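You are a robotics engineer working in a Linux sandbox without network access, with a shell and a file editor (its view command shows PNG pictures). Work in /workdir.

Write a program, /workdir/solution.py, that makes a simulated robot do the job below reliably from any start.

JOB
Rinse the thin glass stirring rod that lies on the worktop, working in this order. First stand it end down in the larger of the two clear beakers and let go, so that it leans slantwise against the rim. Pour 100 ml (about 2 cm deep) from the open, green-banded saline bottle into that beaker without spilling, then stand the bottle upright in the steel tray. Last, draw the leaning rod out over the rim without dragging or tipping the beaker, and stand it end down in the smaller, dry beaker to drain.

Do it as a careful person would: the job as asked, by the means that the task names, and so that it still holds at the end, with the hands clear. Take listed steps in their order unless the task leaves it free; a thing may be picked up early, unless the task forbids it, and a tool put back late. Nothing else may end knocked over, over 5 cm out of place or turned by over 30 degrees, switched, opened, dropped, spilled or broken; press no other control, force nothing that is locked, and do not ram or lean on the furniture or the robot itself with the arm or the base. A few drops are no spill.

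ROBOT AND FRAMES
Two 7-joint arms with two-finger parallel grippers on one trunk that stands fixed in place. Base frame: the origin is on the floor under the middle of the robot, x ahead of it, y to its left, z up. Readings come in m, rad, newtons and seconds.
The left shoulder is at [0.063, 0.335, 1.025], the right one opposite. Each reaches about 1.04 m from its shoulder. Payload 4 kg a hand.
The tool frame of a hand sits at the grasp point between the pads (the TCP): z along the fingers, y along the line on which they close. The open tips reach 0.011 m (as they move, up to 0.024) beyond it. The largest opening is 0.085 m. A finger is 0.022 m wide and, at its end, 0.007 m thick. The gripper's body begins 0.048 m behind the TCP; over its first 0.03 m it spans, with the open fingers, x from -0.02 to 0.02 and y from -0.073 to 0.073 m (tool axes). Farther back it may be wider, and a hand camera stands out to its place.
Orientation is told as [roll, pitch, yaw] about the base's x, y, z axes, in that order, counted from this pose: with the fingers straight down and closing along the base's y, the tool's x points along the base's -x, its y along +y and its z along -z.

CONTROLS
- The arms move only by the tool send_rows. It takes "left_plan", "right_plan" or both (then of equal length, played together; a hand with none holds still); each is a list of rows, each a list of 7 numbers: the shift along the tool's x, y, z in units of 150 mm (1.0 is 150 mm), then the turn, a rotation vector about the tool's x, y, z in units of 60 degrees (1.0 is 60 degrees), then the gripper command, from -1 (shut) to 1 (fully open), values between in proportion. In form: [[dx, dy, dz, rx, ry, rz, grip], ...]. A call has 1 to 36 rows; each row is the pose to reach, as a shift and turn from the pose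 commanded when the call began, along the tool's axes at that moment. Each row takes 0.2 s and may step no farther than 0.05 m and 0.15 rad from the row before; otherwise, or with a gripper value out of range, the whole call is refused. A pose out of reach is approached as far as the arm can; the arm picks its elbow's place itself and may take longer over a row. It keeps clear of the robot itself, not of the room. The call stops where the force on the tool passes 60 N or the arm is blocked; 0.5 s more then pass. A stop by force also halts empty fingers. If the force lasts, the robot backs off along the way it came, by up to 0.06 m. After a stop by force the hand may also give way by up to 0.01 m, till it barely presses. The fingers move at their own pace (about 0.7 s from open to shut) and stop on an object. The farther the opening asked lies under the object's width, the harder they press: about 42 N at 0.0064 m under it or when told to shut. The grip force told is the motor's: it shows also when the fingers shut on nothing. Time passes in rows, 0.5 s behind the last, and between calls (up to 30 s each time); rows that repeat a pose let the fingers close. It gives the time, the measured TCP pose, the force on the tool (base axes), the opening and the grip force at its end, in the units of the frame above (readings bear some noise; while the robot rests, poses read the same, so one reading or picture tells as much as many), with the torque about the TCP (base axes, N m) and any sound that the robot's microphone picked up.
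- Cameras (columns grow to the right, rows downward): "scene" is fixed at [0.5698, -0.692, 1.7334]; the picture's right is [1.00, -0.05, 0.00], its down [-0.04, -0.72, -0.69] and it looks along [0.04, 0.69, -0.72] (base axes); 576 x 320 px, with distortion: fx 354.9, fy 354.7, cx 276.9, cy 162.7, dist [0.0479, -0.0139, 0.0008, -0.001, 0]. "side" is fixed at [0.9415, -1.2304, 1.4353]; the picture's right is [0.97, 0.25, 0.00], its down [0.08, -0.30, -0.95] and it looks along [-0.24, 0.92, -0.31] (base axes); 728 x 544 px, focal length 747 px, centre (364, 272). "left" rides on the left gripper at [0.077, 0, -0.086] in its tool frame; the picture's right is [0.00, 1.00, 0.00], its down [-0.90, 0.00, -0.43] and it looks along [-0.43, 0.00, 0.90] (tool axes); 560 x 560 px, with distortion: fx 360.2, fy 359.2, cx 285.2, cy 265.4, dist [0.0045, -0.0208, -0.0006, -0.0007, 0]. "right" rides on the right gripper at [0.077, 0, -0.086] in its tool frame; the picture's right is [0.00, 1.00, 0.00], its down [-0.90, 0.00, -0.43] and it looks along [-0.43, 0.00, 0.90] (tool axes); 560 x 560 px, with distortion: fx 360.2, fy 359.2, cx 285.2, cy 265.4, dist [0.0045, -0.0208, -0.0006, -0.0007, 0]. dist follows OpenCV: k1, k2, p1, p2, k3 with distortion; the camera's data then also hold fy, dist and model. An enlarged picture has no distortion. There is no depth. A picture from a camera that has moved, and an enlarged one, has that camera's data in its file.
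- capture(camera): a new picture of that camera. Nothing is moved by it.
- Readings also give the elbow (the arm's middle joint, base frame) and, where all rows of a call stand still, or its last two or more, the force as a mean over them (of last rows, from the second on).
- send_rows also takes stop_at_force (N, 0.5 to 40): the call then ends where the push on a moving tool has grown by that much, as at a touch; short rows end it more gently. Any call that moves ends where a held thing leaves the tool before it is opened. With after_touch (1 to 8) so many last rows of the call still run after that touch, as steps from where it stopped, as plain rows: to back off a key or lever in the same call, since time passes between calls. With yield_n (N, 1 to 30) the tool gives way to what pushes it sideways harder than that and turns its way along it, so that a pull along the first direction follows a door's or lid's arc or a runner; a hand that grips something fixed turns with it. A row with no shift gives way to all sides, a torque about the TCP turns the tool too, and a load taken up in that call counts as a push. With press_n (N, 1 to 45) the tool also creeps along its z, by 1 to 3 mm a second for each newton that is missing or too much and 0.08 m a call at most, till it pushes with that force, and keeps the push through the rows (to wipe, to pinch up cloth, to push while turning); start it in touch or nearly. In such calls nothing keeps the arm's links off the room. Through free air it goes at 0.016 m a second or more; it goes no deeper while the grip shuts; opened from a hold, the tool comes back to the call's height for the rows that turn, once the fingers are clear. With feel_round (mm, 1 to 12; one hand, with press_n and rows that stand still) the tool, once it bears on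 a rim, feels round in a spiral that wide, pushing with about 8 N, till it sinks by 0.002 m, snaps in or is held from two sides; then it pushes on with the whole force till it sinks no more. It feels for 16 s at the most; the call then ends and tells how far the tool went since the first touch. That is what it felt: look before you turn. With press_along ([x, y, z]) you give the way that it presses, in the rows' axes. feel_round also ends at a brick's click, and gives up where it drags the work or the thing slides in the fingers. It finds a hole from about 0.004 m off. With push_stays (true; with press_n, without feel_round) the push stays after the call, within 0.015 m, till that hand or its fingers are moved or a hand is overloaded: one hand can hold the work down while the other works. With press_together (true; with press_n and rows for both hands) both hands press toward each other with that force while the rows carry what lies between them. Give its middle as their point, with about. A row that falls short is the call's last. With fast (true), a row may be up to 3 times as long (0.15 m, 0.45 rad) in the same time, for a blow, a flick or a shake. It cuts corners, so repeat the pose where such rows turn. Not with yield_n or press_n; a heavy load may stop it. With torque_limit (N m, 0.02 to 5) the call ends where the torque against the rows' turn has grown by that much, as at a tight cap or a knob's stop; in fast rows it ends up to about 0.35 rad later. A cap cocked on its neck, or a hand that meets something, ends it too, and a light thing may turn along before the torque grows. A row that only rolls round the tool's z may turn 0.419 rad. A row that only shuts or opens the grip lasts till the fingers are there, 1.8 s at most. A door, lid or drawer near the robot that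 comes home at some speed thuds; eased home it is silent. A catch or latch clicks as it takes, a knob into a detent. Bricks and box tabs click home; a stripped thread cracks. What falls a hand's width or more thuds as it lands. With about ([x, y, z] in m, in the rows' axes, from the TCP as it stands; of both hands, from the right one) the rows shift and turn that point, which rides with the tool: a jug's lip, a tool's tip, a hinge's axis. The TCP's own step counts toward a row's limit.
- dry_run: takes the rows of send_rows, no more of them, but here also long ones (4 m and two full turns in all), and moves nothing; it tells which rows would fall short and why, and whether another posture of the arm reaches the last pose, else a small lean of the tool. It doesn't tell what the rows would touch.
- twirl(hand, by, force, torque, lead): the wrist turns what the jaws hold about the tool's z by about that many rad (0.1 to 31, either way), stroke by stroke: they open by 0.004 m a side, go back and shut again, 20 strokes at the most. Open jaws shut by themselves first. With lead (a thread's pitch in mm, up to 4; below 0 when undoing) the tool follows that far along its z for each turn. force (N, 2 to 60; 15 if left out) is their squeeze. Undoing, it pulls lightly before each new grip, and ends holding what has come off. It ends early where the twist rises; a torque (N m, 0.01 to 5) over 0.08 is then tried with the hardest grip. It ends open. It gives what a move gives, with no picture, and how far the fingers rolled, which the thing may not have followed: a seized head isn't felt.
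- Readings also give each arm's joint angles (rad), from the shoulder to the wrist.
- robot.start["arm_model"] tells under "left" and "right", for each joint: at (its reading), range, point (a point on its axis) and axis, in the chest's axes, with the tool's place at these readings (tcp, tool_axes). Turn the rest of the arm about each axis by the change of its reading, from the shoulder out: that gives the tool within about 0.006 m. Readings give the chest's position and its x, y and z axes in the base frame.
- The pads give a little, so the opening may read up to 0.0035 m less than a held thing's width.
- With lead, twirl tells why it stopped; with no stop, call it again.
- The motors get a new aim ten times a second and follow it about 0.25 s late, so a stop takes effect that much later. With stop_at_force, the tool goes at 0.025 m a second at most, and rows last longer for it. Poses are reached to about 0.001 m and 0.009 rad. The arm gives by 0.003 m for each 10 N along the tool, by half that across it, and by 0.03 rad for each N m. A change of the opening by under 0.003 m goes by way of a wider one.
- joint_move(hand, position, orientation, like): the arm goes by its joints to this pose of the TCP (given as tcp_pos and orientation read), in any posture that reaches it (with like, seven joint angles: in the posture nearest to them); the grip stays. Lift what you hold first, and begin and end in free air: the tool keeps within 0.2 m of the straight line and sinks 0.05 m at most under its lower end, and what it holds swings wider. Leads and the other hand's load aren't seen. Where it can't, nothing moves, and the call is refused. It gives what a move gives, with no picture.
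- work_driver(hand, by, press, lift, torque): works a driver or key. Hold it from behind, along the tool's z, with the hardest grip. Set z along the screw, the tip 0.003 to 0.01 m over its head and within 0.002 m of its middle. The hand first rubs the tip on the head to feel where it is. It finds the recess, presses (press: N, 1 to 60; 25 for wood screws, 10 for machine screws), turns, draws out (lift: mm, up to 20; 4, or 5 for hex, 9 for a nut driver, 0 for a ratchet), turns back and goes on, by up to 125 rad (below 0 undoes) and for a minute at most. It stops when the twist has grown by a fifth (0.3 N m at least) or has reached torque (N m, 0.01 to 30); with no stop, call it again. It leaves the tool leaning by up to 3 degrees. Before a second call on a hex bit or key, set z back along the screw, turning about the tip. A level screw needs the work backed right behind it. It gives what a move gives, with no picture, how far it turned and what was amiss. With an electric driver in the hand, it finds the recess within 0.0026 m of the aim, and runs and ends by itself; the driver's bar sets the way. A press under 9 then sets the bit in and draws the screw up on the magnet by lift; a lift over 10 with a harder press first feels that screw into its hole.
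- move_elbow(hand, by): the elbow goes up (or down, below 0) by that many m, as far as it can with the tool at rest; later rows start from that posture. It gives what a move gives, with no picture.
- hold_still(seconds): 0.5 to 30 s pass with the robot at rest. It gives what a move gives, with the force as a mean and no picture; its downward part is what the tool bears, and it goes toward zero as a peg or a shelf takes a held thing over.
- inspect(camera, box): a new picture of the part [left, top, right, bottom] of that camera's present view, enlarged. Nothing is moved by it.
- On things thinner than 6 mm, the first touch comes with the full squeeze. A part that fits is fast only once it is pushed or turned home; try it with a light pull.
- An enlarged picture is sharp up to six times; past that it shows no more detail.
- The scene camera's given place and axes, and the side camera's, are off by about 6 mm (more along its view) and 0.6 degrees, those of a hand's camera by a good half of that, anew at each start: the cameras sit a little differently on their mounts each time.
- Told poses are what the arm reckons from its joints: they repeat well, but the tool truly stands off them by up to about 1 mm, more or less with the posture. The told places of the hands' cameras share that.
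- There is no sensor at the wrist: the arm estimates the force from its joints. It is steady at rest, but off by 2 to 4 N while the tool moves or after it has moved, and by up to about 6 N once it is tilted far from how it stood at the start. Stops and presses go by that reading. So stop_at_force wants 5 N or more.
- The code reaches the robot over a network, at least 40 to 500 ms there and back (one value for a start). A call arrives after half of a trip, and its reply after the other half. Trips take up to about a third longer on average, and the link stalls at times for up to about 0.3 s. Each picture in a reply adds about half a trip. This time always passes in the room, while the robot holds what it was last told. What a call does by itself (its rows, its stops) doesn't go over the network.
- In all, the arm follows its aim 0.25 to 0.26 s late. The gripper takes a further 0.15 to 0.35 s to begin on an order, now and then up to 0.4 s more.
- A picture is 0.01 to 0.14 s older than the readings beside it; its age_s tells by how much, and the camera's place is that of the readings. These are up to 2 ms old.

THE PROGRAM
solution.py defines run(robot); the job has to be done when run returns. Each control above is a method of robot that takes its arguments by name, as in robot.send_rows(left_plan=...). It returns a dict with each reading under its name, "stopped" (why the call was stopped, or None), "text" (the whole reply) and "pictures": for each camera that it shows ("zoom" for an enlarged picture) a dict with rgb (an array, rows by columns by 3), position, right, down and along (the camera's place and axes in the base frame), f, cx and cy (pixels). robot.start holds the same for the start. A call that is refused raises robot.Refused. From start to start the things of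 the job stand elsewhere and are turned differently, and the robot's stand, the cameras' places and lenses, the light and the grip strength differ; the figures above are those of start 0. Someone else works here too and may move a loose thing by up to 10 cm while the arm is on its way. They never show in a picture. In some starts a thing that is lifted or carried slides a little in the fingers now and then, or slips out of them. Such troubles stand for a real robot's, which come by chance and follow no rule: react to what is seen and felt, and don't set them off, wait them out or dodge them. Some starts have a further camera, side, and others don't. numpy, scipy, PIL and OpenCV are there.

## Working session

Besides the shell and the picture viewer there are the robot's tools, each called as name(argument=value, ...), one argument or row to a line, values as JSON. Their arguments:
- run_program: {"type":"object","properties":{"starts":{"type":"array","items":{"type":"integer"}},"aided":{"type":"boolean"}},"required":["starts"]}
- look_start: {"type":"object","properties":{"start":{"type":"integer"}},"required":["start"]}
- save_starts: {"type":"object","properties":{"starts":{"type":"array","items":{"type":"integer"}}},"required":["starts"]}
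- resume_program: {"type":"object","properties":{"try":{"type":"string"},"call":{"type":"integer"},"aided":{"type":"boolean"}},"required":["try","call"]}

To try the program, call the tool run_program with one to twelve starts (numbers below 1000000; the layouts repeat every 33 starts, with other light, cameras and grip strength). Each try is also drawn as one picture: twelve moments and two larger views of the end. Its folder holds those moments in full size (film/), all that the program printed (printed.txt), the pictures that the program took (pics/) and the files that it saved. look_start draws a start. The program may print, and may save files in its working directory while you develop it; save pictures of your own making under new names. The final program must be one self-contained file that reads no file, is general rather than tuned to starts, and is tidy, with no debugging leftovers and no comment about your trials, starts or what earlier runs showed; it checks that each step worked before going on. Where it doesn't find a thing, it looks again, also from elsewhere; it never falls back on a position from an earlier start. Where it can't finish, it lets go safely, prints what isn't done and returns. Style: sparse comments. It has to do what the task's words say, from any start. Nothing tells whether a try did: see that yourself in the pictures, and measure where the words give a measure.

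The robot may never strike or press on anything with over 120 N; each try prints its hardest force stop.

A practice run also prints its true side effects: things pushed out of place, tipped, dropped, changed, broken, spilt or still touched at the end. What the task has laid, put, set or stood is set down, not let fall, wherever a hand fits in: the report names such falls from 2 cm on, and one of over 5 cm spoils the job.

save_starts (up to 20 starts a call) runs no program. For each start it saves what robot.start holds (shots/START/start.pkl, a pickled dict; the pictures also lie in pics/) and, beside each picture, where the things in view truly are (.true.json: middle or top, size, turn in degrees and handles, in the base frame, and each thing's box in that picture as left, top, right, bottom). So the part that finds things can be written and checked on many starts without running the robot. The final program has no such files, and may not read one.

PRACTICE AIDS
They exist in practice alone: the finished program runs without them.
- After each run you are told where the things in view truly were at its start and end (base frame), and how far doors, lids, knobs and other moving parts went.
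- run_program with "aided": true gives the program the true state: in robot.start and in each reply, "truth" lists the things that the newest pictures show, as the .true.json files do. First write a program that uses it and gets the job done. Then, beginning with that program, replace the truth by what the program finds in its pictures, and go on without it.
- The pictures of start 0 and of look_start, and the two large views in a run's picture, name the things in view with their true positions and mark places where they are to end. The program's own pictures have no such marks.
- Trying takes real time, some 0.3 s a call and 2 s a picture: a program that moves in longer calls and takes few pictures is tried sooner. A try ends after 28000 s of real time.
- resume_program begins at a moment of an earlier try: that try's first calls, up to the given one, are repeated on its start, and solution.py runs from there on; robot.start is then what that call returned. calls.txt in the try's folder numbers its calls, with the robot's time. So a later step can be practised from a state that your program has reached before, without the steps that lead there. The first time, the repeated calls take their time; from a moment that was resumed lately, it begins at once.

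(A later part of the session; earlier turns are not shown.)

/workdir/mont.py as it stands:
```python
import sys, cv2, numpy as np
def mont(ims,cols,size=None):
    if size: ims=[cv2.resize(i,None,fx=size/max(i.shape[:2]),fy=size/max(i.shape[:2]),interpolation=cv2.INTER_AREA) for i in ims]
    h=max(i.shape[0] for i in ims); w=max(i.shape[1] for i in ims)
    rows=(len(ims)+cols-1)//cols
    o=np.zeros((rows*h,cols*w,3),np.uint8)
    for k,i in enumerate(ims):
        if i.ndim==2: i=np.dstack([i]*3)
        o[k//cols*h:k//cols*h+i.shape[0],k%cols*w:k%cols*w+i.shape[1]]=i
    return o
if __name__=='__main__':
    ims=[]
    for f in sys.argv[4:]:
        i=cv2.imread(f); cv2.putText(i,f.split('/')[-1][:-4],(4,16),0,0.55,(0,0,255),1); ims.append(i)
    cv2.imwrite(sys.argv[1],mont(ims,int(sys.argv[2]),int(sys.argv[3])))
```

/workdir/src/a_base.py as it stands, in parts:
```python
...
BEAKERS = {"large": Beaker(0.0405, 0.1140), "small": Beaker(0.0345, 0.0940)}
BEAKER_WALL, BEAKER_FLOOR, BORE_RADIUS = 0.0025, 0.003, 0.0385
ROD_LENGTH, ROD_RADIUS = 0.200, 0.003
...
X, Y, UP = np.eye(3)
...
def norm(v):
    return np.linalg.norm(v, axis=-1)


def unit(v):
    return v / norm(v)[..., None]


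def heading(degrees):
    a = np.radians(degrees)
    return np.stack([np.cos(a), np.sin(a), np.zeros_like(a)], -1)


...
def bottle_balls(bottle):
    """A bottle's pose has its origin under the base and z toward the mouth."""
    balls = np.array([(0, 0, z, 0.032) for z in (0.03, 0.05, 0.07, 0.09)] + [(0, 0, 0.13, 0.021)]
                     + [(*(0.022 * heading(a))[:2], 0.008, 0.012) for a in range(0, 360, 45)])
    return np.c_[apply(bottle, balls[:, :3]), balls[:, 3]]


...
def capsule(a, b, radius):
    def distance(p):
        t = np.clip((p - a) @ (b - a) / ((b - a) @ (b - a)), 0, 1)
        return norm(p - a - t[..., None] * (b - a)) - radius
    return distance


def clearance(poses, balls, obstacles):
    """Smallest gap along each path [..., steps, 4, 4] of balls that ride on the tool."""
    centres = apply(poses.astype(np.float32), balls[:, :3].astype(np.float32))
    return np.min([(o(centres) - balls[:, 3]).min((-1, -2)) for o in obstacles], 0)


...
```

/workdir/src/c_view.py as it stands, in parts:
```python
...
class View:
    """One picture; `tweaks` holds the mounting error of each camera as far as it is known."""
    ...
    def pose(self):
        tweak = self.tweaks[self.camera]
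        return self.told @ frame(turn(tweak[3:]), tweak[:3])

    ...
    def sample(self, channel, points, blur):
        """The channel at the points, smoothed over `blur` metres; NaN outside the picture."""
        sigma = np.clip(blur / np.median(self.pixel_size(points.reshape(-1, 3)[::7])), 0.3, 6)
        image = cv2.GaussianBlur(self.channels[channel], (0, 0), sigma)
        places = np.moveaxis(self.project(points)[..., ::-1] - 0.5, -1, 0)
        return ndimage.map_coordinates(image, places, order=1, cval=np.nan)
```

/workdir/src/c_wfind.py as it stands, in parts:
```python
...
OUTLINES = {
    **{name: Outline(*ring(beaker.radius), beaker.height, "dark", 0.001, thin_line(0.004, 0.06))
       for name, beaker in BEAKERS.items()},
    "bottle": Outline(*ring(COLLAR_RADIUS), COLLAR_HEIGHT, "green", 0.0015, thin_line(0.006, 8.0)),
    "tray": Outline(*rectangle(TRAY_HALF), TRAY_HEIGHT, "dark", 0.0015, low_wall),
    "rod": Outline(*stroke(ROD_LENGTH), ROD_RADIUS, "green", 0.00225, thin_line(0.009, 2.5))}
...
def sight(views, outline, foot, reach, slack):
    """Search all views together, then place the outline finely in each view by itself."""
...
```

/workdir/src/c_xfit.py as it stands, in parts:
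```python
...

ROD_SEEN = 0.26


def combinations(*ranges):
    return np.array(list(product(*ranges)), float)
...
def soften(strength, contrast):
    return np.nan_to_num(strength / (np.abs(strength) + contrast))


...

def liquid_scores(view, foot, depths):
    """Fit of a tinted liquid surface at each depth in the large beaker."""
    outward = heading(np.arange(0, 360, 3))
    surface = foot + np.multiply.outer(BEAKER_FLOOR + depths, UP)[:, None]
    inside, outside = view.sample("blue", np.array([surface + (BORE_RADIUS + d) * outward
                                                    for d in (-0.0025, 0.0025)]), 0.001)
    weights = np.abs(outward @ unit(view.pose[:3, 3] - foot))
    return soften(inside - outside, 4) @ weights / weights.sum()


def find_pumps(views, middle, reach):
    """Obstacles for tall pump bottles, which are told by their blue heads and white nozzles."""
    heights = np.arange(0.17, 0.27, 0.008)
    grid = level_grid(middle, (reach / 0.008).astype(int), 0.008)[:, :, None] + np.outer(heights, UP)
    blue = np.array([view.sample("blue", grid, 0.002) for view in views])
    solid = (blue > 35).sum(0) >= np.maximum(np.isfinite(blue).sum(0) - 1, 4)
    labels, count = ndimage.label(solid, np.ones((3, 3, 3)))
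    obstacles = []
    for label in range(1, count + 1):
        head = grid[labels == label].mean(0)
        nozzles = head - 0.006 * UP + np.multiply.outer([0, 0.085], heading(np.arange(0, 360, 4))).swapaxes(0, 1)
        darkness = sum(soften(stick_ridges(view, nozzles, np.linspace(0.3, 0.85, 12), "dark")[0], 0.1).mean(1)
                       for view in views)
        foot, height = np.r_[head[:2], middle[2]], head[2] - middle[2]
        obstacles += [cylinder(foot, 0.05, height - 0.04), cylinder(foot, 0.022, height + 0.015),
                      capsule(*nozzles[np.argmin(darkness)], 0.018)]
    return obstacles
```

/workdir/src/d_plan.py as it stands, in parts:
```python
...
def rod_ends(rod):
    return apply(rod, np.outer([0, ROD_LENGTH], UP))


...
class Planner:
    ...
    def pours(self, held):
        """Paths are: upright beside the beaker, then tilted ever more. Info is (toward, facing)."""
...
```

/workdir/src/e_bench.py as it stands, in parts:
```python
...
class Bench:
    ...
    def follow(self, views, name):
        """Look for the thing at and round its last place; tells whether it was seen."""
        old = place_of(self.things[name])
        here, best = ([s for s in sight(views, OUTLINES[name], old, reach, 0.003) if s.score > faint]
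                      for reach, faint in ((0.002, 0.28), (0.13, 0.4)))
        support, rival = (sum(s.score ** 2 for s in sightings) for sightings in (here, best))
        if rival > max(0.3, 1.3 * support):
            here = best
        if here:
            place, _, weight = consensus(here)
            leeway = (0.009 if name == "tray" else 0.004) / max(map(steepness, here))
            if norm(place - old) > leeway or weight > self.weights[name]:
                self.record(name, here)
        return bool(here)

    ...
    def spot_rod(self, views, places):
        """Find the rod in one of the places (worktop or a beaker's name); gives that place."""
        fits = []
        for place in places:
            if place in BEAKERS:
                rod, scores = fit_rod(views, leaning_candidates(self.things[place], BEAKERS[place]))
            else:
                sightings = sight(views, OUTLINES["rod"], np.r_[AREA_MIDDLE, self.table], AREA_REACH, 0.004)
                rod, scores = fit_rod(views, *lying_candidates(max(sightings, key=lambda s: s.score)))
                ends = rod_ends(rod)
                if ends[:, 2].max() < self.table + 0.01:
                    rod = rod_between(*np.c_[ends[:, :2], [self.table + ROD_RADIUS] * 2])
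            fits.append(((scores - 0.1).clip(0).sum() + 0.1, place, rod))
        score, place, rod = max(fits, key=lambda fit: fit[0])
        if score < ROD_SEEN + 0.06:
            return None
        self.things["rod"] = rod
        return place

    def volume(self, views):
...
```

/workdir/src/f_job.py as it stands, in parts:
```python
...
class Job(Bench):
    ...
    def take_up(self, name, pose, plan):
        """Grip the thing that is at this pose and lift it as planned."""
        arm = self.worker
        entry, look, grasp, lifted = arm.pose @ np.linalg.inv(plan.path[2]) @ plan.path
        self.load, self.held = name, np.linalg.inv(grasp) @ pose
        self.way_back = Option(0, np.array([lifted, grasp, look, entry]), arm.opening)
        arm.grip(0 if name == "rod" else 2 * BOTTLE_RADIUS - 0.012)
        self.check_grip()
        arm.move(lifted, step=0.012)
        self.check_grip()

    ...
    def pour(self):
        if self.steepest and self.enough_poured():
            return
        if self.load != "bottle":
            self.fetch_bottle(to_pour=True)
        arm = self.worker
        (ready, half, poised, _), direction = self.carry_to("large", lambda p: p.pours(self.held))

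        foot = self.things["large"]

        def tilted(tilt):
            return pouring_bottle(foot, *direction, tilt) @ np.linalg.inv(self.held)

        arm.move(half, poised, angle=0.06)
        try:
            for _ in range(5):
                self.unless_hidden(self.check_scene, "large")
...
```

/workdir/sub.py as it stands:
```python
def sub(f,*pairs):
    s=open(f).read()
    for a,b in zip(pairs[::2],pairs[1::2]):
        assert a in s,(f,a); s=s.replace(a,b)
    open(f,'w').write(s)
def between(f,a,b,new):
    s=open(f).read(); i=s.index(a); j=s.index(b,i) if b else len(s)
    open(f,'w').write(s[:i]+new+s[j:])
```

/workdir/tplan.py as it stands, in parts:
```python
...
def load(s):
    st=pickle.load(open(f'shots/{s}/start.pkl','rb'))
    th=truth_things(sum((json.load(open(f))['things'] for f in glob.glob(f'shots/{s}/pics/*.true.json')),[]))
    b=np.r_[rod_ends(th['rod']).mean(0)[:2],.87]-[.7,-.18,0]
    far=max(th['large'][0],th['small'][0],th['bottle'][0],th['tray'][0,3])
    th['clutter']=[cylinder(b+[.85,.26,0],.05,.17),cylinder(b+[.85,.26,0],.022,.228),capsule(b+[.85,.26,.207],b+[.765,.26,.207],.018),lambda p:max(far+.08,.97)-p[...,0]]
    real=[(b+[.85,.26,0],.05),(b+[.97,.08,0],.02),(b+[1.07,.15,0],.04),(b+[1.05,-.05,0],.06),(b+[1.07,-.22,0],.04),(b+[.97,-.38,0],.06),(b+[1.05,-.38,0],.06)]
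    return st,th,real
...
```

```bash
cd /workdir && cat lib.py sub.py; echo ------; cat t10.py; echo -----; cat t11.py; echo -----; cat t12.py; echo ----; cat lev.py; echo ----; cat ev.py; ls runs | tr '\n' ' '
```

```text
import sys,pickle,json,glob,time,os
exec(''.join(open(f).read() for f in sorted(glob.glob('/workdir/src/[a-d]_*.py'))))
from mont import mont
np.set_printoptions(precision=2,suppress=True,linewidth=200)
def zt(): return {k:np.zeros(6) for k in ('left','right','scene')}
def truth_things(L):
    T={t['name']:t for t in L}; o={}
    for k,n in (('large','waste beaker'),('small','lab beaker')):
        o[k]=np.r_[T[n]['centre'][:2],.87]+.002*heading(T[n]['yaw'])
    o['bottle']=np.r_[T['saline bottle']['centre'][:2],.87]
    t=T['spare steel tray']; o['tray']=frame(turn(np.radians(t['yaw'])*UP),np.r_[(t.get('top') or t['centre'])[:2],.87])
    c=np.array(T['glass stirring rod']['centre']); o['rod']=rod_between(c-.1*Y,c+.1*Y)
    return o
def surveys():
    for d in sorted(glob.glob('/workdir/runs/00[567]_*')):
        log=pickle.load(open(d+'/log.pkl','rb'))
        yield d.split('start')[1],log,truth_things(sum((e[3] for e in log),[]))
def draw(V,pic,curves,label=''):
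    im=pic['rgb'][:,:,::-1].copy()
    for c in curves:
        for u in V.project(np.array(c)): cv2.circle(im,tuple(int(round((a-.5)*16)) for a in u),20,(0,0,255),-1,cv2.LINE_AA,4)
    cv2.putText(im,label,(4,20),0,.7,(255,0,0),2); return im
def logged(pattern):
    """yields run, index, ctx, View, picture, truth dict (running), entry"""
    for d in sorted(glob.glob('/workdir/runs/'+pattern)):
        if not os.path.exists(d+'/log.pkl'): continue
        log=pickle.load(open(d+'/log.pkl','rb')); T={}
        for e in log[::-1]:
            for t in e[3] or []:
                if 'centre' in t: T[t['name']]=t
        tw=log[-1][6]
        for k,e in enumerate(log):
            for t in e[3] or []:
                if 'centre' in t: T[t['name']]=t
            if e[1]=='side': continue
            yield d.split('/')[-1],k,e[0],(lambda e=e:View(e[1],e[2],tw)),e[2],dict(T),e
def true_foot(T,name):
    t=T[{'large':'waste beaker','small':'lab beaker','bottle':'saline bottle','tray':'spare steel tray'}[name]]
    return np.r_[t['centre'][:2],t['foot_top_z'][0]]+(.002*heading(t['yaw']) if name in BEAKERS else 0), t['yaw']
def crop(V,pic,pts,size=300):
    px=V.project(pts); c=(px.min(0)+px.max(0))/2; h=max(np.ptp(px,axis=0))/2
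    s=size/2/h
    return cv2.warpAffine(pic['rgb'][:,:,::-1],np.array([[s,0,size/2-s*(c[0]-.5)],[0,s,size/2-s*(c[1]-.5)]]),(size,size),flags=cv2.INTER_CUBIC),(lambda p:(V.project(p)-c)*s+size/2)
def box(p,m): return (np.reshape(p,(-1,1,3))+combinations(*[(-1,1)]*3)*m).reshape(-1,3)
def sub(f,*pairs):
    s=open(f).read()
    for a,b in zip(pairs[::2],pairs[1::2]):
        assert a in s,(f,a); s=s.replace(a,b)
    open(f,'w').write(s)
def between(f,a,b,new):
    s=open(f).read(); i=s.index(a); j=s.index(b,i) if b else len(s)
    open(f,'w').write(s[:i]+new+s[j:])
------
from lib import *
D=pickle.load(open('/tmp/heldrod.pkl','rb')); ims=[]
bad=[('72',49),('80',75),('87',82),('88',82),('98',75),('89',105),('80',19),('91',81),('81',89)]
for d in [d for d in D if (d['run'],d['k']) in bad]+D[1:40:3][:9]:
    c,p=d['pics'][0]; V=View(c,p,d['tw']); e=rod_ends(d['tool']@d['held'])
    im,pr=crop(V,p,box(e[1],.018),300); cv2.circle(im,tuple(pr(e[1]).astype(int)+[20,0]),2,(0,0,255),-1)
    cv2.putText(im,f"{d['run']} {d['k']}",(4,16),0,.5,(255,0,0),1); ims.append(im)
cv2.imwrite('v/a.png',mont(ims,6,300))
-----
from tplan import *
for d in sorted(glob.glob('runs/01[012]_*')):
    s=int(d.split('start')[1]); st,th,_=load(s%33)
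    log=pickle.load(open(d+'/log.pkl','rb')); t=truth_things(sum((e[3] for e in log[:8]),[]))
    df={n:round(float(norm((th[n][:3,3] if th[n].ndim==2 else th[n])-(t[n][:3,3] if t[n].ndim==2 else t[n]))),3) for n in t}
    if max(df.values())>.003: print(s,df)
-----
from lib import *
ims=[]
for d in ('013_start9106','012_start93'):
    log=pickle.load(open(f'runs/{d}/log.pkl','rb'))
    for k in (48,55,62,54,-1):
        e=log[k]; V=View(e[1],e[2],log[-1][6]); f=e[5]['large']
        im,pr=crop(V,e[2],box(f+.045*UP,[.035,.035,.045]),360); cv2.putText(im,f'{d[-4:]} {k} {e[1]}',(4,16),0,.5,(255,0,0),1); ims.append(im)
cv2.imwrite('v/a.png',mont(ims,5,360))
----
from lib import *
ims=[]
for d in sorted(sum((glob.glob('runs/'+p) for p in sys.argv[1:]),[])):
    log=pickle.load(open(d+'/log.pkl','rb')); e=log[-1]
    if e[1]!='side': continue
    ml=[l.split()[-2] for l in open(d+'/trace.txt') if 'In the beaker' in l]
    im=e[2]['rgb'][:,:,::-1].copy(); h,w=im.shape[:2]; im=im[:, (w-h)//2:(w+h)//2]
    g=im.astype(float); lo,hi=np.percentile(g,[1,99.5]); im=np.clip((g-lo)/(hi-lo)*255,0,255).astype(np.uint8).copy()
    cv2.putText(im,d[-3:]+' '+' '.join(ml),(4,24),0,.8,(0,0,255),2); ims.append(im)
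cv2.imwrite('v/a.png',mont(ims[:6],3,544))
----
# events of a run from the trace: resting places of things, slides in the hand
import sys,re,glob,numpy as np
for d in sorted(sum((glob.glob('runs/'+p) for p in sys.argv[1:]),[])):
    rest={}; out=[]; last={}; w=0.085; n=0
    for l in open(d+'/trace.txt'):
        m=re.match(r'(\d+) t\d+ .* w ([\d.]+) F \[.*?\] (.*)',l)
        if m:
            w=float(m[2]); n=m[1]
            if m[3].strip() and 'changed by as' not in m[3] and 'touch' not in m[3]: out.append(f'#{n} {m[3].strip()[:70]}')
        m=re.match(r'   TRUTH (.*?) \[(.*?)\] yaw (\S+) tilt (\S+) (\[.*?\]) in tool \[(.*?)\]',l)
        if l.startswith('PRINT'): out.append(l[6:].strip().replace('In the beaker: ','').replace('Could not ','!!'))
        if not m: continue
        name=m[1].split()[-1] if 'beaker' not in m[1] else m[1].split()[0]; p=np.array(m[2].split(),float); z=eval(m[5])[0]; it=np.array(m[6].split(),float)
        held=(name=='rod' and w<.012 and np.linalg.norm(it)<.12) or (name=='bottle' and .04<w<.066 and np.linalg.norm(it)<.06)
        if held:
            if name in last and np.linalg.norm(it-last[name])>.004: out.append(f'#{n} SLIDE {name} {np.round((it-last[name])*1000)}')
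            if name not in last or np.linalg.norm(it-last[name])>.004: last[name]=it
            rest.pop(name,None)
        else:
            last.pop(name,None)
            if name in rest and np.linalg.norm(p-rest[name])>.003: out.append(f'#{n} SHIFT {name} {np.round((p-rest[name])*1000)} tilt {m[4]}')
            if name not in rest or np.linalg.norm(p-rest[name])>.003: rest[name]=p
    print(d[5:],' | '.join(out))
003_start0 004_start5 005_start33 005_start34 005_start35 006_start36 006_start37 006_start38 006_start39 006_start40 006_start41 006_start42 006_start43 006_start44 006_start45 006_start46 006_start48 007_start49 007_start52 007_start53 007_start55 007_start58 007_start59 007_start62 007_start63 008_start66 008_start67 008_start68 009_start66 009_start67 009_start68 009_start69 010_start66 010_start70 010_start71 010_start72 010_start73 010_start74 010_start75 010_start76 010_start77 010_start78 011_start79 011_start80 011_start81 011_start82 011_start83 011_start84 011_start85 011_start86 011_start87 011_start88 012_start89 012_start90 012_start91 012_start92 012_start93 012_start94 012_start95 012_start96 012_start97 012_start98 013_start10117 013_start1013 013_start2023 013_start3036 013_start4051 013_start5062 013_start6073 013_start7084 013_start8095 013_start9106 
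```

```bash
cd /workdir && cat > t13.py <<'E'
from lib import *
import re
D=[]
for d in sorted(glob.glob('runs/01[0123]_*')):
    log=pickle.load(open(d+'/log.pkl','rb')); pics=[]
    for l in open(d+'/trace.txt'):
        m=re.match(r'\d+ pic (\d+) ',l)
        if m: pics.append(int(m[1]))
        if 'In the beaker' in l:
            ks=pics[-3:]; e=log[ks[-1]]
            D.append(dict(run=d[5:],ml=float(l.split()[-2]),pics=[(log[k][1],log[k][2]) for k in ks],tw=log[-1][6],foot=e[5]['large'],held=e[7],tool=e[4][log[ks[0]][1]],ks=ks))
pickle.dump(D,open('/tmp/liq.pkl','wb')); print(len(D))
E
python t13.py
cat > t14.py <<'E'
from lib import *
D=pickle.load(open('/tmp/liq.pkl','rb'))
depths=np.arange(0,0.055,0.0002); ML=np.pi*BORE_RADIUS**2*1e6
def parts(view,foot):
    outward = heading(np.arange(0, 360, 3))
    surface = foot + np.multiply.outer(BEAKER_FLOOR + depths, UP)[:, None]
    inside, outside = view.sample("blue", np.array([surface + (BORE_RADIUS + d) * outward for d in (-0.0025, 0.0025)]), 0.001)
    w=outward @ unit(view.pose[:3, 3] - foot); s=soften(inside-outside,4)
    return [s@x/x.sum() for x in (w.clip(0),(-w).clip(0))]
for d in D:
    views=[View(c,p,d['tw']) for c,p in d['pics']]
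    views=[v for v in views if clearance(d['tool'][None], bottle_balls(d['held']), [capsule(d['foot'] + 0.02 * UP, v.pose[:3, 3], 0.01)]) > 0]
    rims=sight(views,OUTLINES['large'],d['foot'],.002,.003); o=[]
    for s in rims:
        if s.score>.35:
            n,f=parts(s.view,s.place); b=(n+f)/2
            o.append('%s n%3.0f(%.2f) f%3.0f(%.2f) b%3.0f'%(s.view.camera[0],depths[n.argmax()]*ML,n.max(),depths[f.argmax()]*ML,f.max(),depths[b.argmax()]*ML))
    print(d['run'][9:].ljust(5),'%3.0f'%d['ml'],' | '.join(o))
E
python t14.py
```

```text
103
66     47 l n 41(0.68) f 56(0.72) b 49 | s n 41(0.56) f 59(0.46) b 43
66     99 l n 88(0.68) f103(0.71) b 96 | s n 88(0.59) f111(0.60) b102
70     45 l n 39(0.64) f 49(0.69) b 45
70     96 l n 89(0.67) f102(0.70) b 96
71     32 s n 31(0.61) f 32(0.56) b 32
71    113 s n 98(0.62) f124(0.66) b113
72     38 l n 27(0.66) f 31(0.42) b 30 | s n 35(0.60) f 48(0.68) b 42
72    103 l n 89(0.65) f115(0.51) b104 | s n 95(0.61) f107(0.66) b102
73     31 s n 34(0.59) f 30(0.46) b 31
73    107 s n 95(0.61) f116(0.65) b107
74     40 r n 32(0.60) f 45(0.67) b 39 | s n 24(0.55) f 51(0.48) b 24
74     92 l n203(0.14) f 99(0.57) b100 | r n 84(0.59) f100(0.64) b 93 | s n 76(0.57) f102(0.64) b 91
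74    110 l n174(0.12) f118(0.61) b118 | r n101(0.61) f114(0.61) b109 | s n 94(0.58) f123(0.67) b110
75     39 l n 41(0.61) f 38(0.54) b 39
75    104 l n 93(0.64) f111(0.61) b104
76     35 s n 34(0.51) f 52(0.36) b 35
76    107 s n 97(0.55) f117(0.58) b107
77     54 s n 49(0.62) f 60(0.69) b 54
77     89 s n 84(0.63) f 95(0.69) b 89
77    100 s n 93(0.64) f105(0.69) b100
78     44 l n 30(0.76) f 52(0.42) b 45 | s n 37(0.63) f 47(0.70) b 42
78    101 l n 87(0.76) f115(0.59) b102 | s n 92(0.65) f104(0.70) b 99
79     55 s n 50(0.56) f 60(0.65) b 55
79     87 s n 84(0.57) f 88(0.61) b 87
79     99 s n100(0.57) f 98(0.55) b 99
80     49 l n 37(0.65) f 50(0.66) b 45 | s n 36(0.62) f 60(0.59) b 52
80     97 l n 81(0.68) f108(0.51) b 97 | s n 81(0.63) f107(0.66) b 96
81     58 r n132(0.05) f 81(0.51) b 87 | l n 43(0.64) f 67(0.69) b 58 | s n 39(0.56) f 75(0.67) b 59
81     90 l n 75(0.65) f 99(0.69) b 90 | s n 71(0.58) f107(0.69) b 90
81     92 r n196(0.05) f104(0.52) b105 | l n 76(0.66) f102(0.70) b 91 | s n 73(0.58) f109(0.69) b 92
81     95 r n197(0.05) f111(0.51) b111 | l n 80(0.65) f106(0.69) b 96 | s n 76(0.59) f112(0.69) b 95
82     56 s n 48(0.57) f 63(0.64) b 56
82     89 s n 85(0.60) f 92(0.55) b 89
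82     93 s n 89(0.60) f 94(0.54) b 93
82    102 s n102(0.60) f127(0.42) b102
83     53 s n 48(0.63) f 59(0.67) b 53
83     96 s n 89(0.66) f102(0.67) b 96
84     56 s n 42(0.59) f 66(0.70) b 56
84     90 s n 76(0.60) f103(0.73) b 90
84     91 s n 76(0.60) f103(0.73) b 91
84    103 s n 88(0.60) f115(0.73) b103
85     53 l n 43(0.67) f 61(0.70) b 53
85     82 l n 75(0.71) f 86(0.65) b 82
85     96 l n 94(0.70) f 98(0.50) b 96
86     51 l n 45(0.66) f 57(0.69) b 51
86     89 l n 82(0.67) f 95(0.70) b 89
86    104 l n 97(0.67) f111(0.71) b104
87     62 s n 59(0.56) f 65(0.63) b 62
87     93 s n 89(0.58) f 97(0.61) b 93
87    100 s n 96(0.59) f103(0.60) b100
88     59 s n 45(0.58) f 67(0.65) b 59
88     93 s n 80(0.58) f103(0.67) b 93
88     99 s n 86(0.59) f110(0.67) b 99
89     54 l n 48(0.69) f 60(0.69) b 55 | s n 26(0.68) f 70(0.73) b 53
89     94 l n 88(0.71) f 97(0.65) b 93 | s n 68(0.69) f110(0.74) b 94
90     52 s n 47(0.60) f 58(0.67) b 52
90     88 s n 81(0.61) f 95(0.68) b 88
90    101 s n 93(0.62) f107(0.67) b101
91     45 s n 43(0.64) f 45(0.63) b 45
91    104 s n 91(0.67) f114(0.61) b104
92     45 r n 38(0.59) f 54(0.69) b 47 | s n 34(0.56) f 50(0.67) b 43
92     90 r n 83(0.61) f101(0.69) b 92 | s n 80(0.58) f 92(0.64) b 87
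92    101 r n 93(0.61) f111(0.69) b102 | s n 90(0.60) f102(0.61) b 96
93     47 s n 42(0.59) f 51(0.64) b 47
93     81 s n 81(0.61) f 81(0.47) b 81
93    109 s n 96(0.62) f115(0.54) b109
94     62 s n 58(0.61) f 68(0.69) b 62
94     90 r n191(0.10) f101(0.55) b101 | s n 85(0.63) f 96(0.69) b 90
94    102 r n192(0.11) f108(0.57) b110 | s n 95(0.64) f107(0.69) b101
95     54 s n 47(0.58) f 61(0.68) b 54
95     91 s n 84(0.61) f100(0.69) b 91
95     97 s n 88(0.62) f105(0.69) b 97
96     44 s n 44(0.56) f 66(0.47) b 44
96    104 s n 91(0.59) f115(0.64) b104
97     50 l n 44(0.58) f 53(0.58) b 49 | s n 34(0.59) f 66(0.68) b 52
97     91 s n 74(0.60) f106(0.71) b 91
97     99 s n 82(0.60) f115(0.71) b 99
98     44 s n 27(0.58) f 55(0.72) b 44
98     94 s n 76(0.59) f109(0.74) b 94
10117  49 s n 34(0.56) f 61(0.59) b 49
10117  94 s n 79(0.58) f108(0.62) b 94
1013   59 l n 52(0.68) f 65(0.68) b 60 | s n 50(0.56) f 65(0.61) b 58
1013   90 l n 88(0.71) f 95(0.60) b 92 | s n 81(0.57) f 95(0.60) b 88
1013   99 l n 96(0.68) f102(0.45) b101 | s n 90(0.57) f102(0.58) b 97
2023   49 s n 52(0.61) f 46(0.45) b 49
2023  104 s n 95(0.62) f112(0.62) b104
3036   57 s n 43(0.57) f 65(0.57) b 57
3036   88 s n 75(0.58) f 99(0.61) b 88
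3036  100 s n 88(0.58) f112(0.63) b100
4051   61 s n 47(0.59) f 72(0.69) b 61
4051   85 s n 70(0.60) f 97(0.71) b 85
4051  100 s n 85(0.60) f112(0.72) b100
5062   47 s n 47(0.62) f 69(0.48) b 47
5062  102 s n 92(0.64) f110(0.63) b102
6073   56 s n 49(0.58) f 62(0.67) b 56
6073   94 s n 88(0.62) f101(0.66) b 94
7084   58 s n 54(0.63) f 62(0.69) b 58
7084   95 s n 89(0.65) f101(0.69) b 95
8095   56 s n 51(0.46) f 61(0.54) b 56
8095   93 s n 87(0.48) f 99(0.54) b 93
9106   54 s n 50(0.66) f 57(0.67) b 54
9106   82 s n 85(0.67) f 80(0.53) b 82
9106  111 s n101(0.68) f117(0.51) b111
```

```bash
cd /workdir && cat > t15.py <<'E'
from lib import *
D=pickle.load(open('/tmp/liq.pkl','rb'))
depths=np.arange(0,0.055,0.0002); ML=np.pi*BORE_RADIUS**2*1e6
def parts(view,foot,R):
    outward = heading(np.arange(0, 360, 3))
    surface = foot + np.multiply.outer(BEAKER_FLOOR + depths, UP)[:, None]
    inside, outside = view.sample("blue", np.array([surface + (R + d) * outward for d in (-0.0025, 0.0025)]), 0.001)
    w=outward @ unit(view.pose[:3, 3] - foot); s=soften(inside-outside,4)
    return [s@x/x.sum() for x in (w.clip(0),(-w).clip(0))]
rows=[]
for d in D:
    views=[View(c,p,d['tw']) for c,p in d['pics'][1:]]
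    views=[v for v in views if clearance(d['tool'][None], bottle_balls(d['held']), [capsule(d['foot'] + 0.02 * UP, v.pose[:3, 3], 0.01)]) > 0]
    if not views: continue
    rims=sight(views,OUTLINES['large'],d['foot'],.002,.003); o=[]
    for s in rims:
        if s.score>.35:
            n,f=parts(s.view,s.place,BORE_RADIUS); e=s.view.pose[:3,3]-s.place
            rows.append((e[2]/norm(e[:2]),depths[n.argmax()]*ML,depths[f.argmax()]*ML,f.max(),s.view.camera=='scene',norm(e[:2]),e[2]))
r=np.array(rows); np.save('/tmp/liqrows.npy',r)
import matplotlib; matplotlib.use('Agg'); import matplotlib.pyplot as P
fig,a=P.subplots(1,2,figsize=(13,5))
z=.003+(r[:,1]+8)/ML; cross=-.0385+(r[:,5]+.0385)*(.114-z)/(r[:,6]-z)
a[0].scatter(cross*1000,r[:,2]-r[:,1],c=r[:,0]); a[0].grid()
a[1].scatter(r[:,0],r[:,2]-r[:,1],c=cross); a[1].grid(); P.savefig('v/a.png',dpi=75)
E
python t15.py
```

```text
Traceback (most recent call last):
  File "/workdir/t15.py", line 21, in <module>
    import matplotlib; matplotlib.use('Agg'); import matplotlib.pyplot as P
    ^^^^^^^^^^^^^^^^^
ModuleNotFoundError: No module named 'matplotlib'
```

```bash
cd /workdir && python -c "
import numpy as np
r=np.load('/tmp/liqrows.npy'); ML=np.pi*.0385**2*1e6
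z=.003+(r[:,1]+8)/ML; cross=-.0385+(r[:,5]+.0385)*(.114-z)/(r[:,6]-z)
o=np.argsort(cross)
print(' | '.join('c%.0f t%.2f d%.0f'%(cross[i]*1000,r[i,0],r[i,2]-r[i,1]) for i in o))
"
```

```text
c6 t2.35 d42 | c10 t2.35 d44 | c14 t2.00 d35 | c14 t2.00 d36 | c14 t2.00 d36 | c16 t1.87 d33 | c18 t2.00 d35 | c20 t1.73 d33 | c21 t1.73 d33 | c22 t1.74 d26 | c22 t1.87 d28 | c22 t1.64 d28 | c22 t1.74 d25 | c23 t1.63 d24 | c23 t1.74 d24 | c23 t1.63 d23 | c24 t1.64 d27 | c24 t1.64 d27 | c25 t1.58 d27 | c25 t1.59 d29 | c26 t1.73 d32 | c26 t1.74 d24 | c27 t1.58 d27 | c28 t1.63 d22 | c28 t1.64 d24 | c29 t1.44 d29 | c30 t1.43 d20 | c30 t1.51 d28 | c30 t1.58 d25 | c30 t1.44 d24 | c31 t1.38 d21 | c31 t1.44 d26 | c31 t1.59 d26 | c31 t1.38 d26 | c32 t1.44 d26 | c32 t1.40 d23 | c32 t1.44 d24 | c32 t1.39 d18 | c33 t1.35 d17 | c33 t1.41 d18 | c34 t1.41 d26 | c34 t1.37 d23 | c35 t1.33 d22 | c36 t1.44 d22 | c37 t1.44 d23 | c37 t1.51 d22 | c38 t1.27 d19 | c38 t1.26 d17 | c39 t1.43 d19 | c39 t1.39 d21 | c39 t1.40 d22 | c39 t1.32 d27 | c39 t1.44 d27 | c40 t1.35 d-7 | c40 t1.38 d-4 | c40 t1.27 d0 | c40 t1.26 d-5 | c41 t1.22 d25 | c41 t1.37 d18 | c41 t1.41 d-3 | c41 t1.22 d-2 | c41 t1.25 d4 | c42 t1.38 d1 | c43 t1.33 d2 | c43 t1.41 d4 | c43 t1.22 d5 | c43 t1.22 d7 | c44 t1.22 d5 | c44 t1.18 d11 | c45 t1.25 d10 | c45 t1.18 d7 | c46 t1.32 d13 | c46 t1.18 d12 | c46 t1.26 d7 | c46 t1.27 d9 | c46 t1.18 d7 | c47 t1.15 d13 | c47 t1.15 d12 | c47 t1.18 d8 | c48 t1.15 d14 | c49 t1.22 d9 | c49 t1.15 d16 | c49 t1.10 d12 | c49 t1.22 d15 | c50 t1.15 d16 | c50 t1.25 d18 | c50 t1.12 d14 | c51 t1.09 d14 | c53 t1.12 d13 | c53 t1.18 d13 | c53 t1.08 d18 | c53 t1.09 d14 | c54 t1.18 d11 | c54 t1.15 d15 | c54 t1.08 d12 | c54 t1.18 d16 | c54 t1.05 d12 | c55 t1.04 d12 | c55 t1.08 d18 | c56 t1.05 d11 | c56 t1.04 d12 | c57 t1.15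 d15 | c59 t1.15 d13 | c59 t1.12 d12 | c60 t1.09 d11 | c60 t1.10 d13 | c61 t0.99 d13 | c62 t0.99 d17 | c62 t1.05 d10 | c63 t1.08 d10 | c63 t0.99 d16 | c64 t1.08 d16 | c64 t1.04 d10 | c65 t1.04 d9 | c67 t1.03 d9 | c69 t0.99 d13 | c70 t0.88 d12 | c70 t0.99 d14 | c73 t0.88 d11 | c77 t0.86 d12 | c79 t0.88 d10 | c81 t0.80 d7 | c83 t0.80 d7 | c83 t0.81 d11 | c85 t0.86 d9 | c91 t0.80 d7 | c92 t0.81 d8
```

```bash
cd /workdir && cp -r src /tmp/src_013 && cp solution.py /tmp/solution_013.py && python - <<'E'
from sub import *
sub('src/a_base.py','0.0025, 0.003, 0.0385','0.0025, 0.003, 0.039')
between('src/c_xfit.py','def liquid_scores','def find_pumps','''def liquid_scores(view, foot, depths):
    """Fit of a tinted surface at each depth in the large beaker, where the rim does not hide it."""
    beaker, eye, outward = BEAKERS["large"], view.pose[:3, 3] - foot, heading(np.arange(0, 360, 3))
    edge = (BORE_RADIUS + 0.001) * outward + np.multiply.outer(BEAKER_FLOOR + depths, UP)[:, None]
    inside, outside = view.sample("blue", np.array([foot + edge + d * outward for d in (-0.0025, 0.0025)]), 0.001)
    at_rim = edge + (eye - edge) * (beaker.height - edge[..., 2:]) / (eye - edge)[..., 2:]
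    weights = np.abs(outward @ eye) * np.clip(np.abs(norm(at_rim[..., :2]) - beaker.radius) / 0.002 - 1, 0.02, 1)
    return np.average(soften(inside - outside, 4), 1, weights)


''')
E
cat > t16.py <<'E'
from lib import *
D=pickle.load(open('/tmp/liq.pkl','rb'))
depths=np.arange(0,0.055,0.0002); ML=np.pi*BORE_RADIUS**2*1e6; last=None
for d in D:
    views=[View(c,p,d['tw']) for c,p in d['pics']]
    views=[v for v in views if clearance(d['tool'][None], bottle_balls(d['held']), [capsule(d['foot'] + 0.02 * UP, v.pose[:3, 3], 0.01)]) > 0]
    rims=[s for s in sight(views,OUTLINES['large'],d['foot'],.002,.003) if s.score>.35]
    scores=[liquid_scores(s.view,s.place,depths) for s in rims]
    sharp = [s for s in scores if s.max() > 0.25 and np.ptp(depths[s > 0.8 * s.max()]) < 0.012]
    if d['run']!=last: print(); print(d['run'][9:],end=': '); last=d['run']
    print('%.0f->%.0f'%(d['ml'],depths[np.argmax(sum(sharp))]*ML), '('+' '.join('%s%.0f/%.2f/%.0f'%(r.view.camera[0],depths[s.argmax()]*ML,s.max(),1000*np.ptp(depths[s > 0.8 * s.max()])) for r,s in zip(rims,scores))+')',end='  ')
E
python t16.py
```

```text
66: 47->52 (l51/0.69/6 s52/0.60/7)  99->100 (l98/0.69/6 s102/0.62/6)  
70: 45->46 (l46/0.66/5)  96->98 (l98/0.68/5)  
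71: 32->40 (s40/0.63/7)  113->114 (s114/0.65/6)  
72: 38->40 (l34/0.53/7 s43/0.64/5)  103->105 (l106/0.60/6 s104/0.64/6)  
73: 31->43 (s43/0.62/7)  107->109 (s109/0.64/6)  
74: 40->38 (r40/0.63/5 s32/0.59/8)  92->94 (l88/0.34/10 r95/0.62/5 s93/0.63/6)  110->110 (l107/0.57/10 r110/0.61/5 s111/0.64/6)  
75: 39->49 (l49/0.61/7)  104->105 (l105/0.64/6)  
76: 35->38 (s38/0.50/8)  107->110 (s110/0.57/6)  
77: 54->55 (s55/0.65/5)  89->92 (s92/0.65/5)  100->102 (s102/0.66/5)  
78: 44->43 (l41/0.60/9 s43/0.65/5)  101->101 (l103/0.69/7 s101/0.67/5)  
79: 55->57 (s57/0.60/6)  87->94 (s94/0.58/7)  99->109 (s109/0.58/6)  
80: 49->47 (l46/0.65/7 s50/0.63/8)  97->96 (l94/0.67/7 s97/0.65/7)  
81: 58->58 (r70/0.27/14 l57/0.67/8 s59/0.62/9)  90->93 (l92/0.68/8 s93/0.64/9)  92->94 (r93/0.28/13 l94/0.69/8 s95/0.64/9)  95->97 (r100/0.27/13 l97/0.68/8 s97/0.65/9)  
82: 56->57 (s57/0.60/6)  89->95 (s95/0.59/6)  93->99 (s99/0.59/6)  102->113 (s113/0.60/6)  
83: 53->55 (s55/0.64/5)  96->98 (s98/0.66/5)  
84: 56->56 (s56/0.65/8)  90->93 (s93/0.67/8)  91->93 (s93/0.67/8)  103->105 (s105/0.67/8)  
85: 53->54 (l54/0.68/6)  82->87 (l87/0.69/7)  96->105 (l105/0.70/7)  
86: 51->53 (l53/0.67/5)  89->92 (l92/0.68/5)  104->107 (l107/0.69/5)  
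87: 62->64 (s64/0.58/4)  93->96 (s96/0.58/4)  100->102 (s102/0.59/4)  
88: 59->58 (s58/0.63/7)  93->96 (s96/0.64/7)  99->101 (s101/0.65/7)  
89: 54->54 (l55/0.68/5 s51/0.71/11)  94->95 (l95/0.65/5 s93/0.72/11)  
90: 52->54 (s54/0.63/5)  88->91 (s91/0.65/5)  101->103 (s103/0.65/5)  
91: 45->53 (s53/0.65/7)  104->105 (s105/0.66/6)  
92: 45->46 (r48/0.64/5 s44/0.62/5)  90->93 (r95/0.65/5 s90/0.61/6)  101->104 (r106/0.65/5 s103/0.62/6)  
93: 47->49 (s49/0.61/6)  81->89 (s89/0.61/7)  109->109 (s109/0.62/7)  
94: 62->64 (s64/0.65/5)  90->92 (r85/0.33/11 s93/0.66/5)  102->103 (r96/0.35/10 s104/0.66/4)  
95: 54->56 (s56/0.63/5)  91->95 (s95/0.65/5)  97->99 (s99/0.66/5)  
96: 44->53 (s53/0.59/7)  104->106 (s106/0.63/6)  
97: 50->51 (l51/0.56/5 s53/0.65/8)  91->93 (s93/0.66/8)  99->102 (s102/0.66/8)  
98: 44->44 (s44/0.66/9)  94->97 (s97/0.68/9)  
10117: 49->50 (s50/0.59/7)  94->97 (s97/0.61/7)  
1013: 59->60 (l61/0.67/6 s59/0.58/5)  90->93 (l95/0.62/6 s91/0.59/5)  99->101 (l102/0.54/6 s99/0.57/5)  
2023: 49->59 (s59/0.61/7)  104->107 (s107/0.64/6)  
3036: 57->55 (s55/0.60/7)  88->89 (s89/0.61/7)  100->103 (s103/0.62/7)  
4051: 61->61 (s61/0.65/7)  85->86 (s86/0.66/7)  100->101 (s101/0.67/7)  
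5062: 47->54 (s54/0.61/7)  102->104 (s104/0.65/6)  
6073: 56->57 (s57/0.63/5)  94->97 (s97/0.64/5)  
7084: 58->60 (s60/0.65/4)  95->97 (s97/0.67/4)  
8095: 56->57 (s57/0.49/4)  93->96 (s96/0.51/4)  
9106: 54->55 (s55/0.63/6)  82->92 (s92/0.62/7)  111->111 (s111/0.63/7)  
```

```bash
cd /workdir && python - <<'E'
from sub import *
sub('src/e_bench.py','(0.009 if name == "tray" else 0.004)','(0.012 if name == "tray" else 0.004)')
E
for d in runs/01[012]_*; do n=$(grep -c "TRUTH waste" $d/trace.txt); m=$(grep -c "TRUTH lab b" $d/trace.txt); echo -n "${d#runs/}:$n/$m "; done; echo; ls runs/013_start4051; grep -n "drain_rod\|fit_rod\|fit_held_rod\|MOVED" runs/013_start4051/trace.txt | grep -v " pic " | tail -42 | cut -c1-220
```

```text
010_start66:1/1 010_start70:1/1 010_start71:1/1 010_start72:1/1 010_start73:1/1 010_start74:1/1 010_start75:1/1 010_start76:1/1 010_start77:1/1 010_start78:1/1 011_start79:1/1 011_start80:1/1 011_start81:1/1 011_start82:1/1 011_start83:1/1 011_start84:1/1 011_start85:1/1 011_start86:1/1 011_start87:1/1 011_start88:1/1 012_start89:1/1 012_start90:1/1 012_start91:1/1 012_start92:1/1 012_start93:1/1 012_start94:1/1 012_start95:1/1 012_start96:1/1 012_start97:1/1 012_start98:2/2 
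calls.txt
film
film.png
log.pkl
pics
printed.txt
solution.py
trace.txt
27:      record MOVED tray [ 0.76  -0.21   0.871] w 0.25 0.0s
29:      fit_rod [0.615 0.327 0.528 0.341 0.628 0.529 0.676] mid [ 0.647 -0.129  0.874] dir [0.003 1.    0.   ] 0.9s
47:      fit_rod [0.482 0.287 0.541] mid [ 0.648 -0.134  0.879] dir [ 0.014  0.998 -0.066] 0.4s
61:      fit_rod [0.375 0.474 0.265] mid [ 0.649 -0.129  0.872] dir [-0.002  1.     0.002] 0.4s
83:      fit_held_rod [-0.173 -0.     0.021  0.027 -0.     0.02 ] -> (array([-0.173, -0.   ,  0.02 ,  0.027, -0.   ,  0.02 ]), array([-0.073, -0.   ,  0.02 ])) 0.3s
110:      fit_rod [0.575 0.632 0.114] mid [0.74  0.018 0.961] dir [ 0.013 -0.527  0.849] 0.5s
126:      fit_rod [0.636 0.429 0.128] mid [0.74  0.018 0.959] dir [ 0.008 -0.528  0.849] 0.5s
139:      fit_rod [0.396 0.424 0.128] mid [0.74  0.018 0.959] dir [ 0.002 -0.525  0.851] 0.5s
154:      fit_rod [0.283 0.645 0.117] mid [0.74  0.017 0.959] dir [ 0.011 -0.531  0.847] 0.5s
168:      fit_rod [0.271 0.211 0.126] mid [0.74  0.018 0.959] dir [ 0.013 -0.523  0.852] 0.5s
180:      fit_rod [0.09  0.277 0.082] mid [0.74  0.016 0.961] dir [ 0.026 -0.54   0.841] 0.4s
202:      fit_rod [0.005 0.273 0.033] mid [0.738 0.015 0.961] dir [ 0.054 -0.539  0.84 ] 0.3s
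225:      fit_rod [0.036 0.277 0.028] mid [0.739 0.016 0.96 ] dir [ 0.03  -0.54   0.841] 0.5s
249:      record MOVED tray [ 0.766 -0.199  0.871] w 0.21 0.0s
250:      fit_rod [0.232 0.253 0.036] mid [0.74  0.015 0.961] dir [ 0.036 -0.547  0.836] 0.5s
264:      fit_rod [0.    0.537 0.011] mid [0.74  0.016 0.961] dir [ 0.021 -0.544  0.839] 0.5s
281:      fit_rod [0.    0.514 0.016] mid [0.74  0.017 0.96 ] dir [ 0.021 -0.544  0.839] 0.4s
284:126 t264 joint_move right drain_rod.approach [0.7175, -0.0819, 1.1809] w 0.0851 F [-1.5, -1.5, 1.9]  
285:127 t266 send_rows right drain_rod.approach [0.7172, -0.0829, 1.1804] w 0.0355 F [-1.5, -0.5, 1.3]  
297:      fit_rod [-0.012  0.574  0.007] mid [0.74  0.018 0.96 ] dir [ 0.021 -0.545  0.838] 0.4s
298:131 t270 send_rows right drain_rod.approach [0.7167, -0.0823, 1.0538] w 0.0355 F [-0.1, -1.5, 0.2]  
310:      fit_rod [0.149 0.567 0.006] mid [0.74  0.018 0.961] dir [ 0.04  -0.556  0.83 ] 0.3s
311:135 t274 send_rows right drain_rod [0.7403, -0.0288, 1.0244] w 0.0355 F [-0.7, -0.1, 1.4]  
312:136 t276 send_rows right drain_rod.take_up [0.7403, -0.0288, 1.0246] w 0.0061 F [-0.2, 0.3, 1.1]  
313:137 t279 send_rows right drain_rod.take_up [0.7471, -0.0675, 1.1628] w 0.0061 F [0.7, -1.2, 0.4]  
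326:141 t284 send_rows right drain_rod.carry_to [0.7846, 0.1064, 1.1477] w 0.0061 F [-1.2, -2.0, 1.9]  
330:      fit_held_rod [-0.099  0.     0.149  0.016  0.    -0.015] -> (array([-0.107,  0.   ,  0.143,  0.017,  0.   , -0.014]), array([-0.045,  0.   ,  0.065])) 0.3s
342:148 t287 send_rows right drain_rod.carry_to [0.7836, 0.1065, 1.1497] w 0.0061 F [0.0, -2.0, 0.9]  
343:149 t291 send_rows right drain_rod [0.7877, 0.1322, 1.0332] w 0.0061 F [0.0, -0.2, 1.3]  
344:150 t292 send_rows right drain_rod.let_go [0.7877, 0.1322, 1.0333] w 0.0347 F [-0.1, -0.3, 1.5]  
345:151 t295 send_rows right drain_rod.let_go [0.7608, 0.0816, 1.0634] w 0.0347 F [-0.1, -2.6, 0.6]  
357:      fit_rod [0.096 0.627 0.077] mid [0.795 0.173 0.959] dir [-0.09  -0.544  0.834] 0.5s
358:155 t298 send_rows right drain_rod [0.7601, 0.0819, 1.1816] w 0.0347 F [-0.7, -1.9, 1.3]  
```

```bash
cd /workdir && python - <<'E'
from sub import *
sub('src/e_bench.py','''            fits.append(((scores - 0.1).clip(0).sum() + 0.1, place, rod))
        score, place, rod = max(fits, key=lambda fit: fit[0])
        if score < ROD_SEEN + 0.06:
            return None
        self.things["rod"] = rod
        return place
''','''            fits.append(((scores - 0.1).clip(0), place, rod))
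        scores, place, rod = max(fits, key=lambda fit: fit[0].sum())
        if scores.sum() < 0.22:
            return None
        weight = scores.sum() - scores.max()  # one view alone gives no depth
        if (place not in BEAKERS or weight >= self.weights["rod"]
                or norm(rod_ends(rod) - rod_ends(self.things["rod"])).max() > 0.008):
            self.things["rod"], self.weights["rod"] = rod, weight
        return place
''')
sub('src/c_xfit.py','ROD_SEEN = 0.26\n\n\n','')
sub('src/f_job.py','''        self.load, self.held = name, np.linalg.inv(grasp) @ pose
''','''        self.load, self.held, self.weights[name] = name, np.linalg.inv(grasp) @ pose, 0
''','''p.pours(self.held))

        foot''','''p.pours(self.held))
        foot''')
E
grep -n ROD_SEEN src/*; sed -n 1,25p tplan.py; python - <<'E'
import pickle,numpy as np
for s in (0,1,2):
    st=pickle.load(open(f'/workdir/shots/{s}/start.pkl','rb')); print(st['left_tcp_pos'],st['right_tcp_pos'])
E
ls shots | tr '\n' ' '; head -3 runs/010_start66/calls.txt | cut -c1-300; head -3 runs/009_start67/trace.txt
```

```text
from lib import *
def load(s):
    st=pickle.load(open(f'shots/{s}/start.pkl','rb'))
    th=truth_things(sum((json.load(open(f))['things'] for f in glob.glob(f'shots/{s}/pics/*.true.json')),[]))
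    b=np.r_[rod_ends(th['rod']).mean(0)[:2],.87]-[.7,-.18,0]
    far=max(th['large'][0],th['small'][0],th['bottle'][0],th['tray'][0,3])
    th['clutter']=[cylinder(b+[.85,.26,0],.05,.17),cylinder(b+[.85,.26,0],.022,.228),capsule(b+[.85,.26,.207],b+[.765,.26,.207],.018),lambda p:max(far+.08,.97)-p[...,0]]
    real=[(b+[.85,.26,0],.05),(b+[.97,.08,0],.02),(b+[1.07,.15,0],.04),(b+[1.05,-.05,0],.06),(b+[1.07,-.22,0],.04),(b+[.97,-.38,0],.06),(b+[1.05,-.38,0],.06)]
    return st,th,real
def dist(th,n,p):
    if n=='tray': return slab(th[n],TRAY_HALF,1)(p)
    if n=='rod': return capsule(*rod_ends(th[n]),.003)(p)
    return cylinder(th[n],{'large':.043,'small':.037,'bottle':.03}[n],1)(p)
def pts(th,n):
    if n=='tray': return apply(th[n],rectangle(TRAY_HALF)[0])+.003*UP
    if n=='rod': return rod_balls(th[n])[:,:3]
    return th[n]+ring({'large':.043,'small':.037,'bottle':.03}[n])[0]+.003*UP
def perturb(th,real,n,rng,lying):
    for _ in range(200):
        o=rng.uniform(.04,.1)*heading(rng.uniform(0,360)); t=dict(th)
        t[n]=shifted(t[n],o) if t[n].ndim==2 else t[n]+o
        if n=='rod':
            c=rod_ends(t[n]).mean(0); h=heading(90+rng.normal()*20); t[n]=rod_between(c-.1*h,c+.1*h)
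        if n=='large' and not lying: t['rod']=shifted(t['rod'],o)
        p=pts(t,n)
[0.3517, 0.1324, 1.1953] [0.3204, -0.1959, 1.1962]
[0.3427, 0.1558, 1.1964] [0.3632, -0.099, 1.1958]
[0.3481, 0.1419, 1.1957] [0.3576, -0.1168, 1.2221]
0 1 10 11 12 13 14 15 16 17 18 19 2 20 21 22 23 24 25 26 27 28 29 3 30 31 32 4 5 6 7 8 9 1 9.6 s joint_move
2 9.7 s capture
3 15.6 s joint_move
1 t10 joint_move left survey [0.5453, 0.0214, 1.2679] w 0.0853 F [-0.8, -1.2, -0.3]  
   TRUTH glass stirring rod [ 0.65  -0.13   0.873] yaw 180.0 tilt 90 [0.87, 0.876] in tool [-0.289 -0.029  0.323]
   TRUTH waste beaker [0.663 0.051 0.927] yaw 155.0 tilt 0 [0.87, 0.985] in tool [-0.302  0.152  0.269]
```

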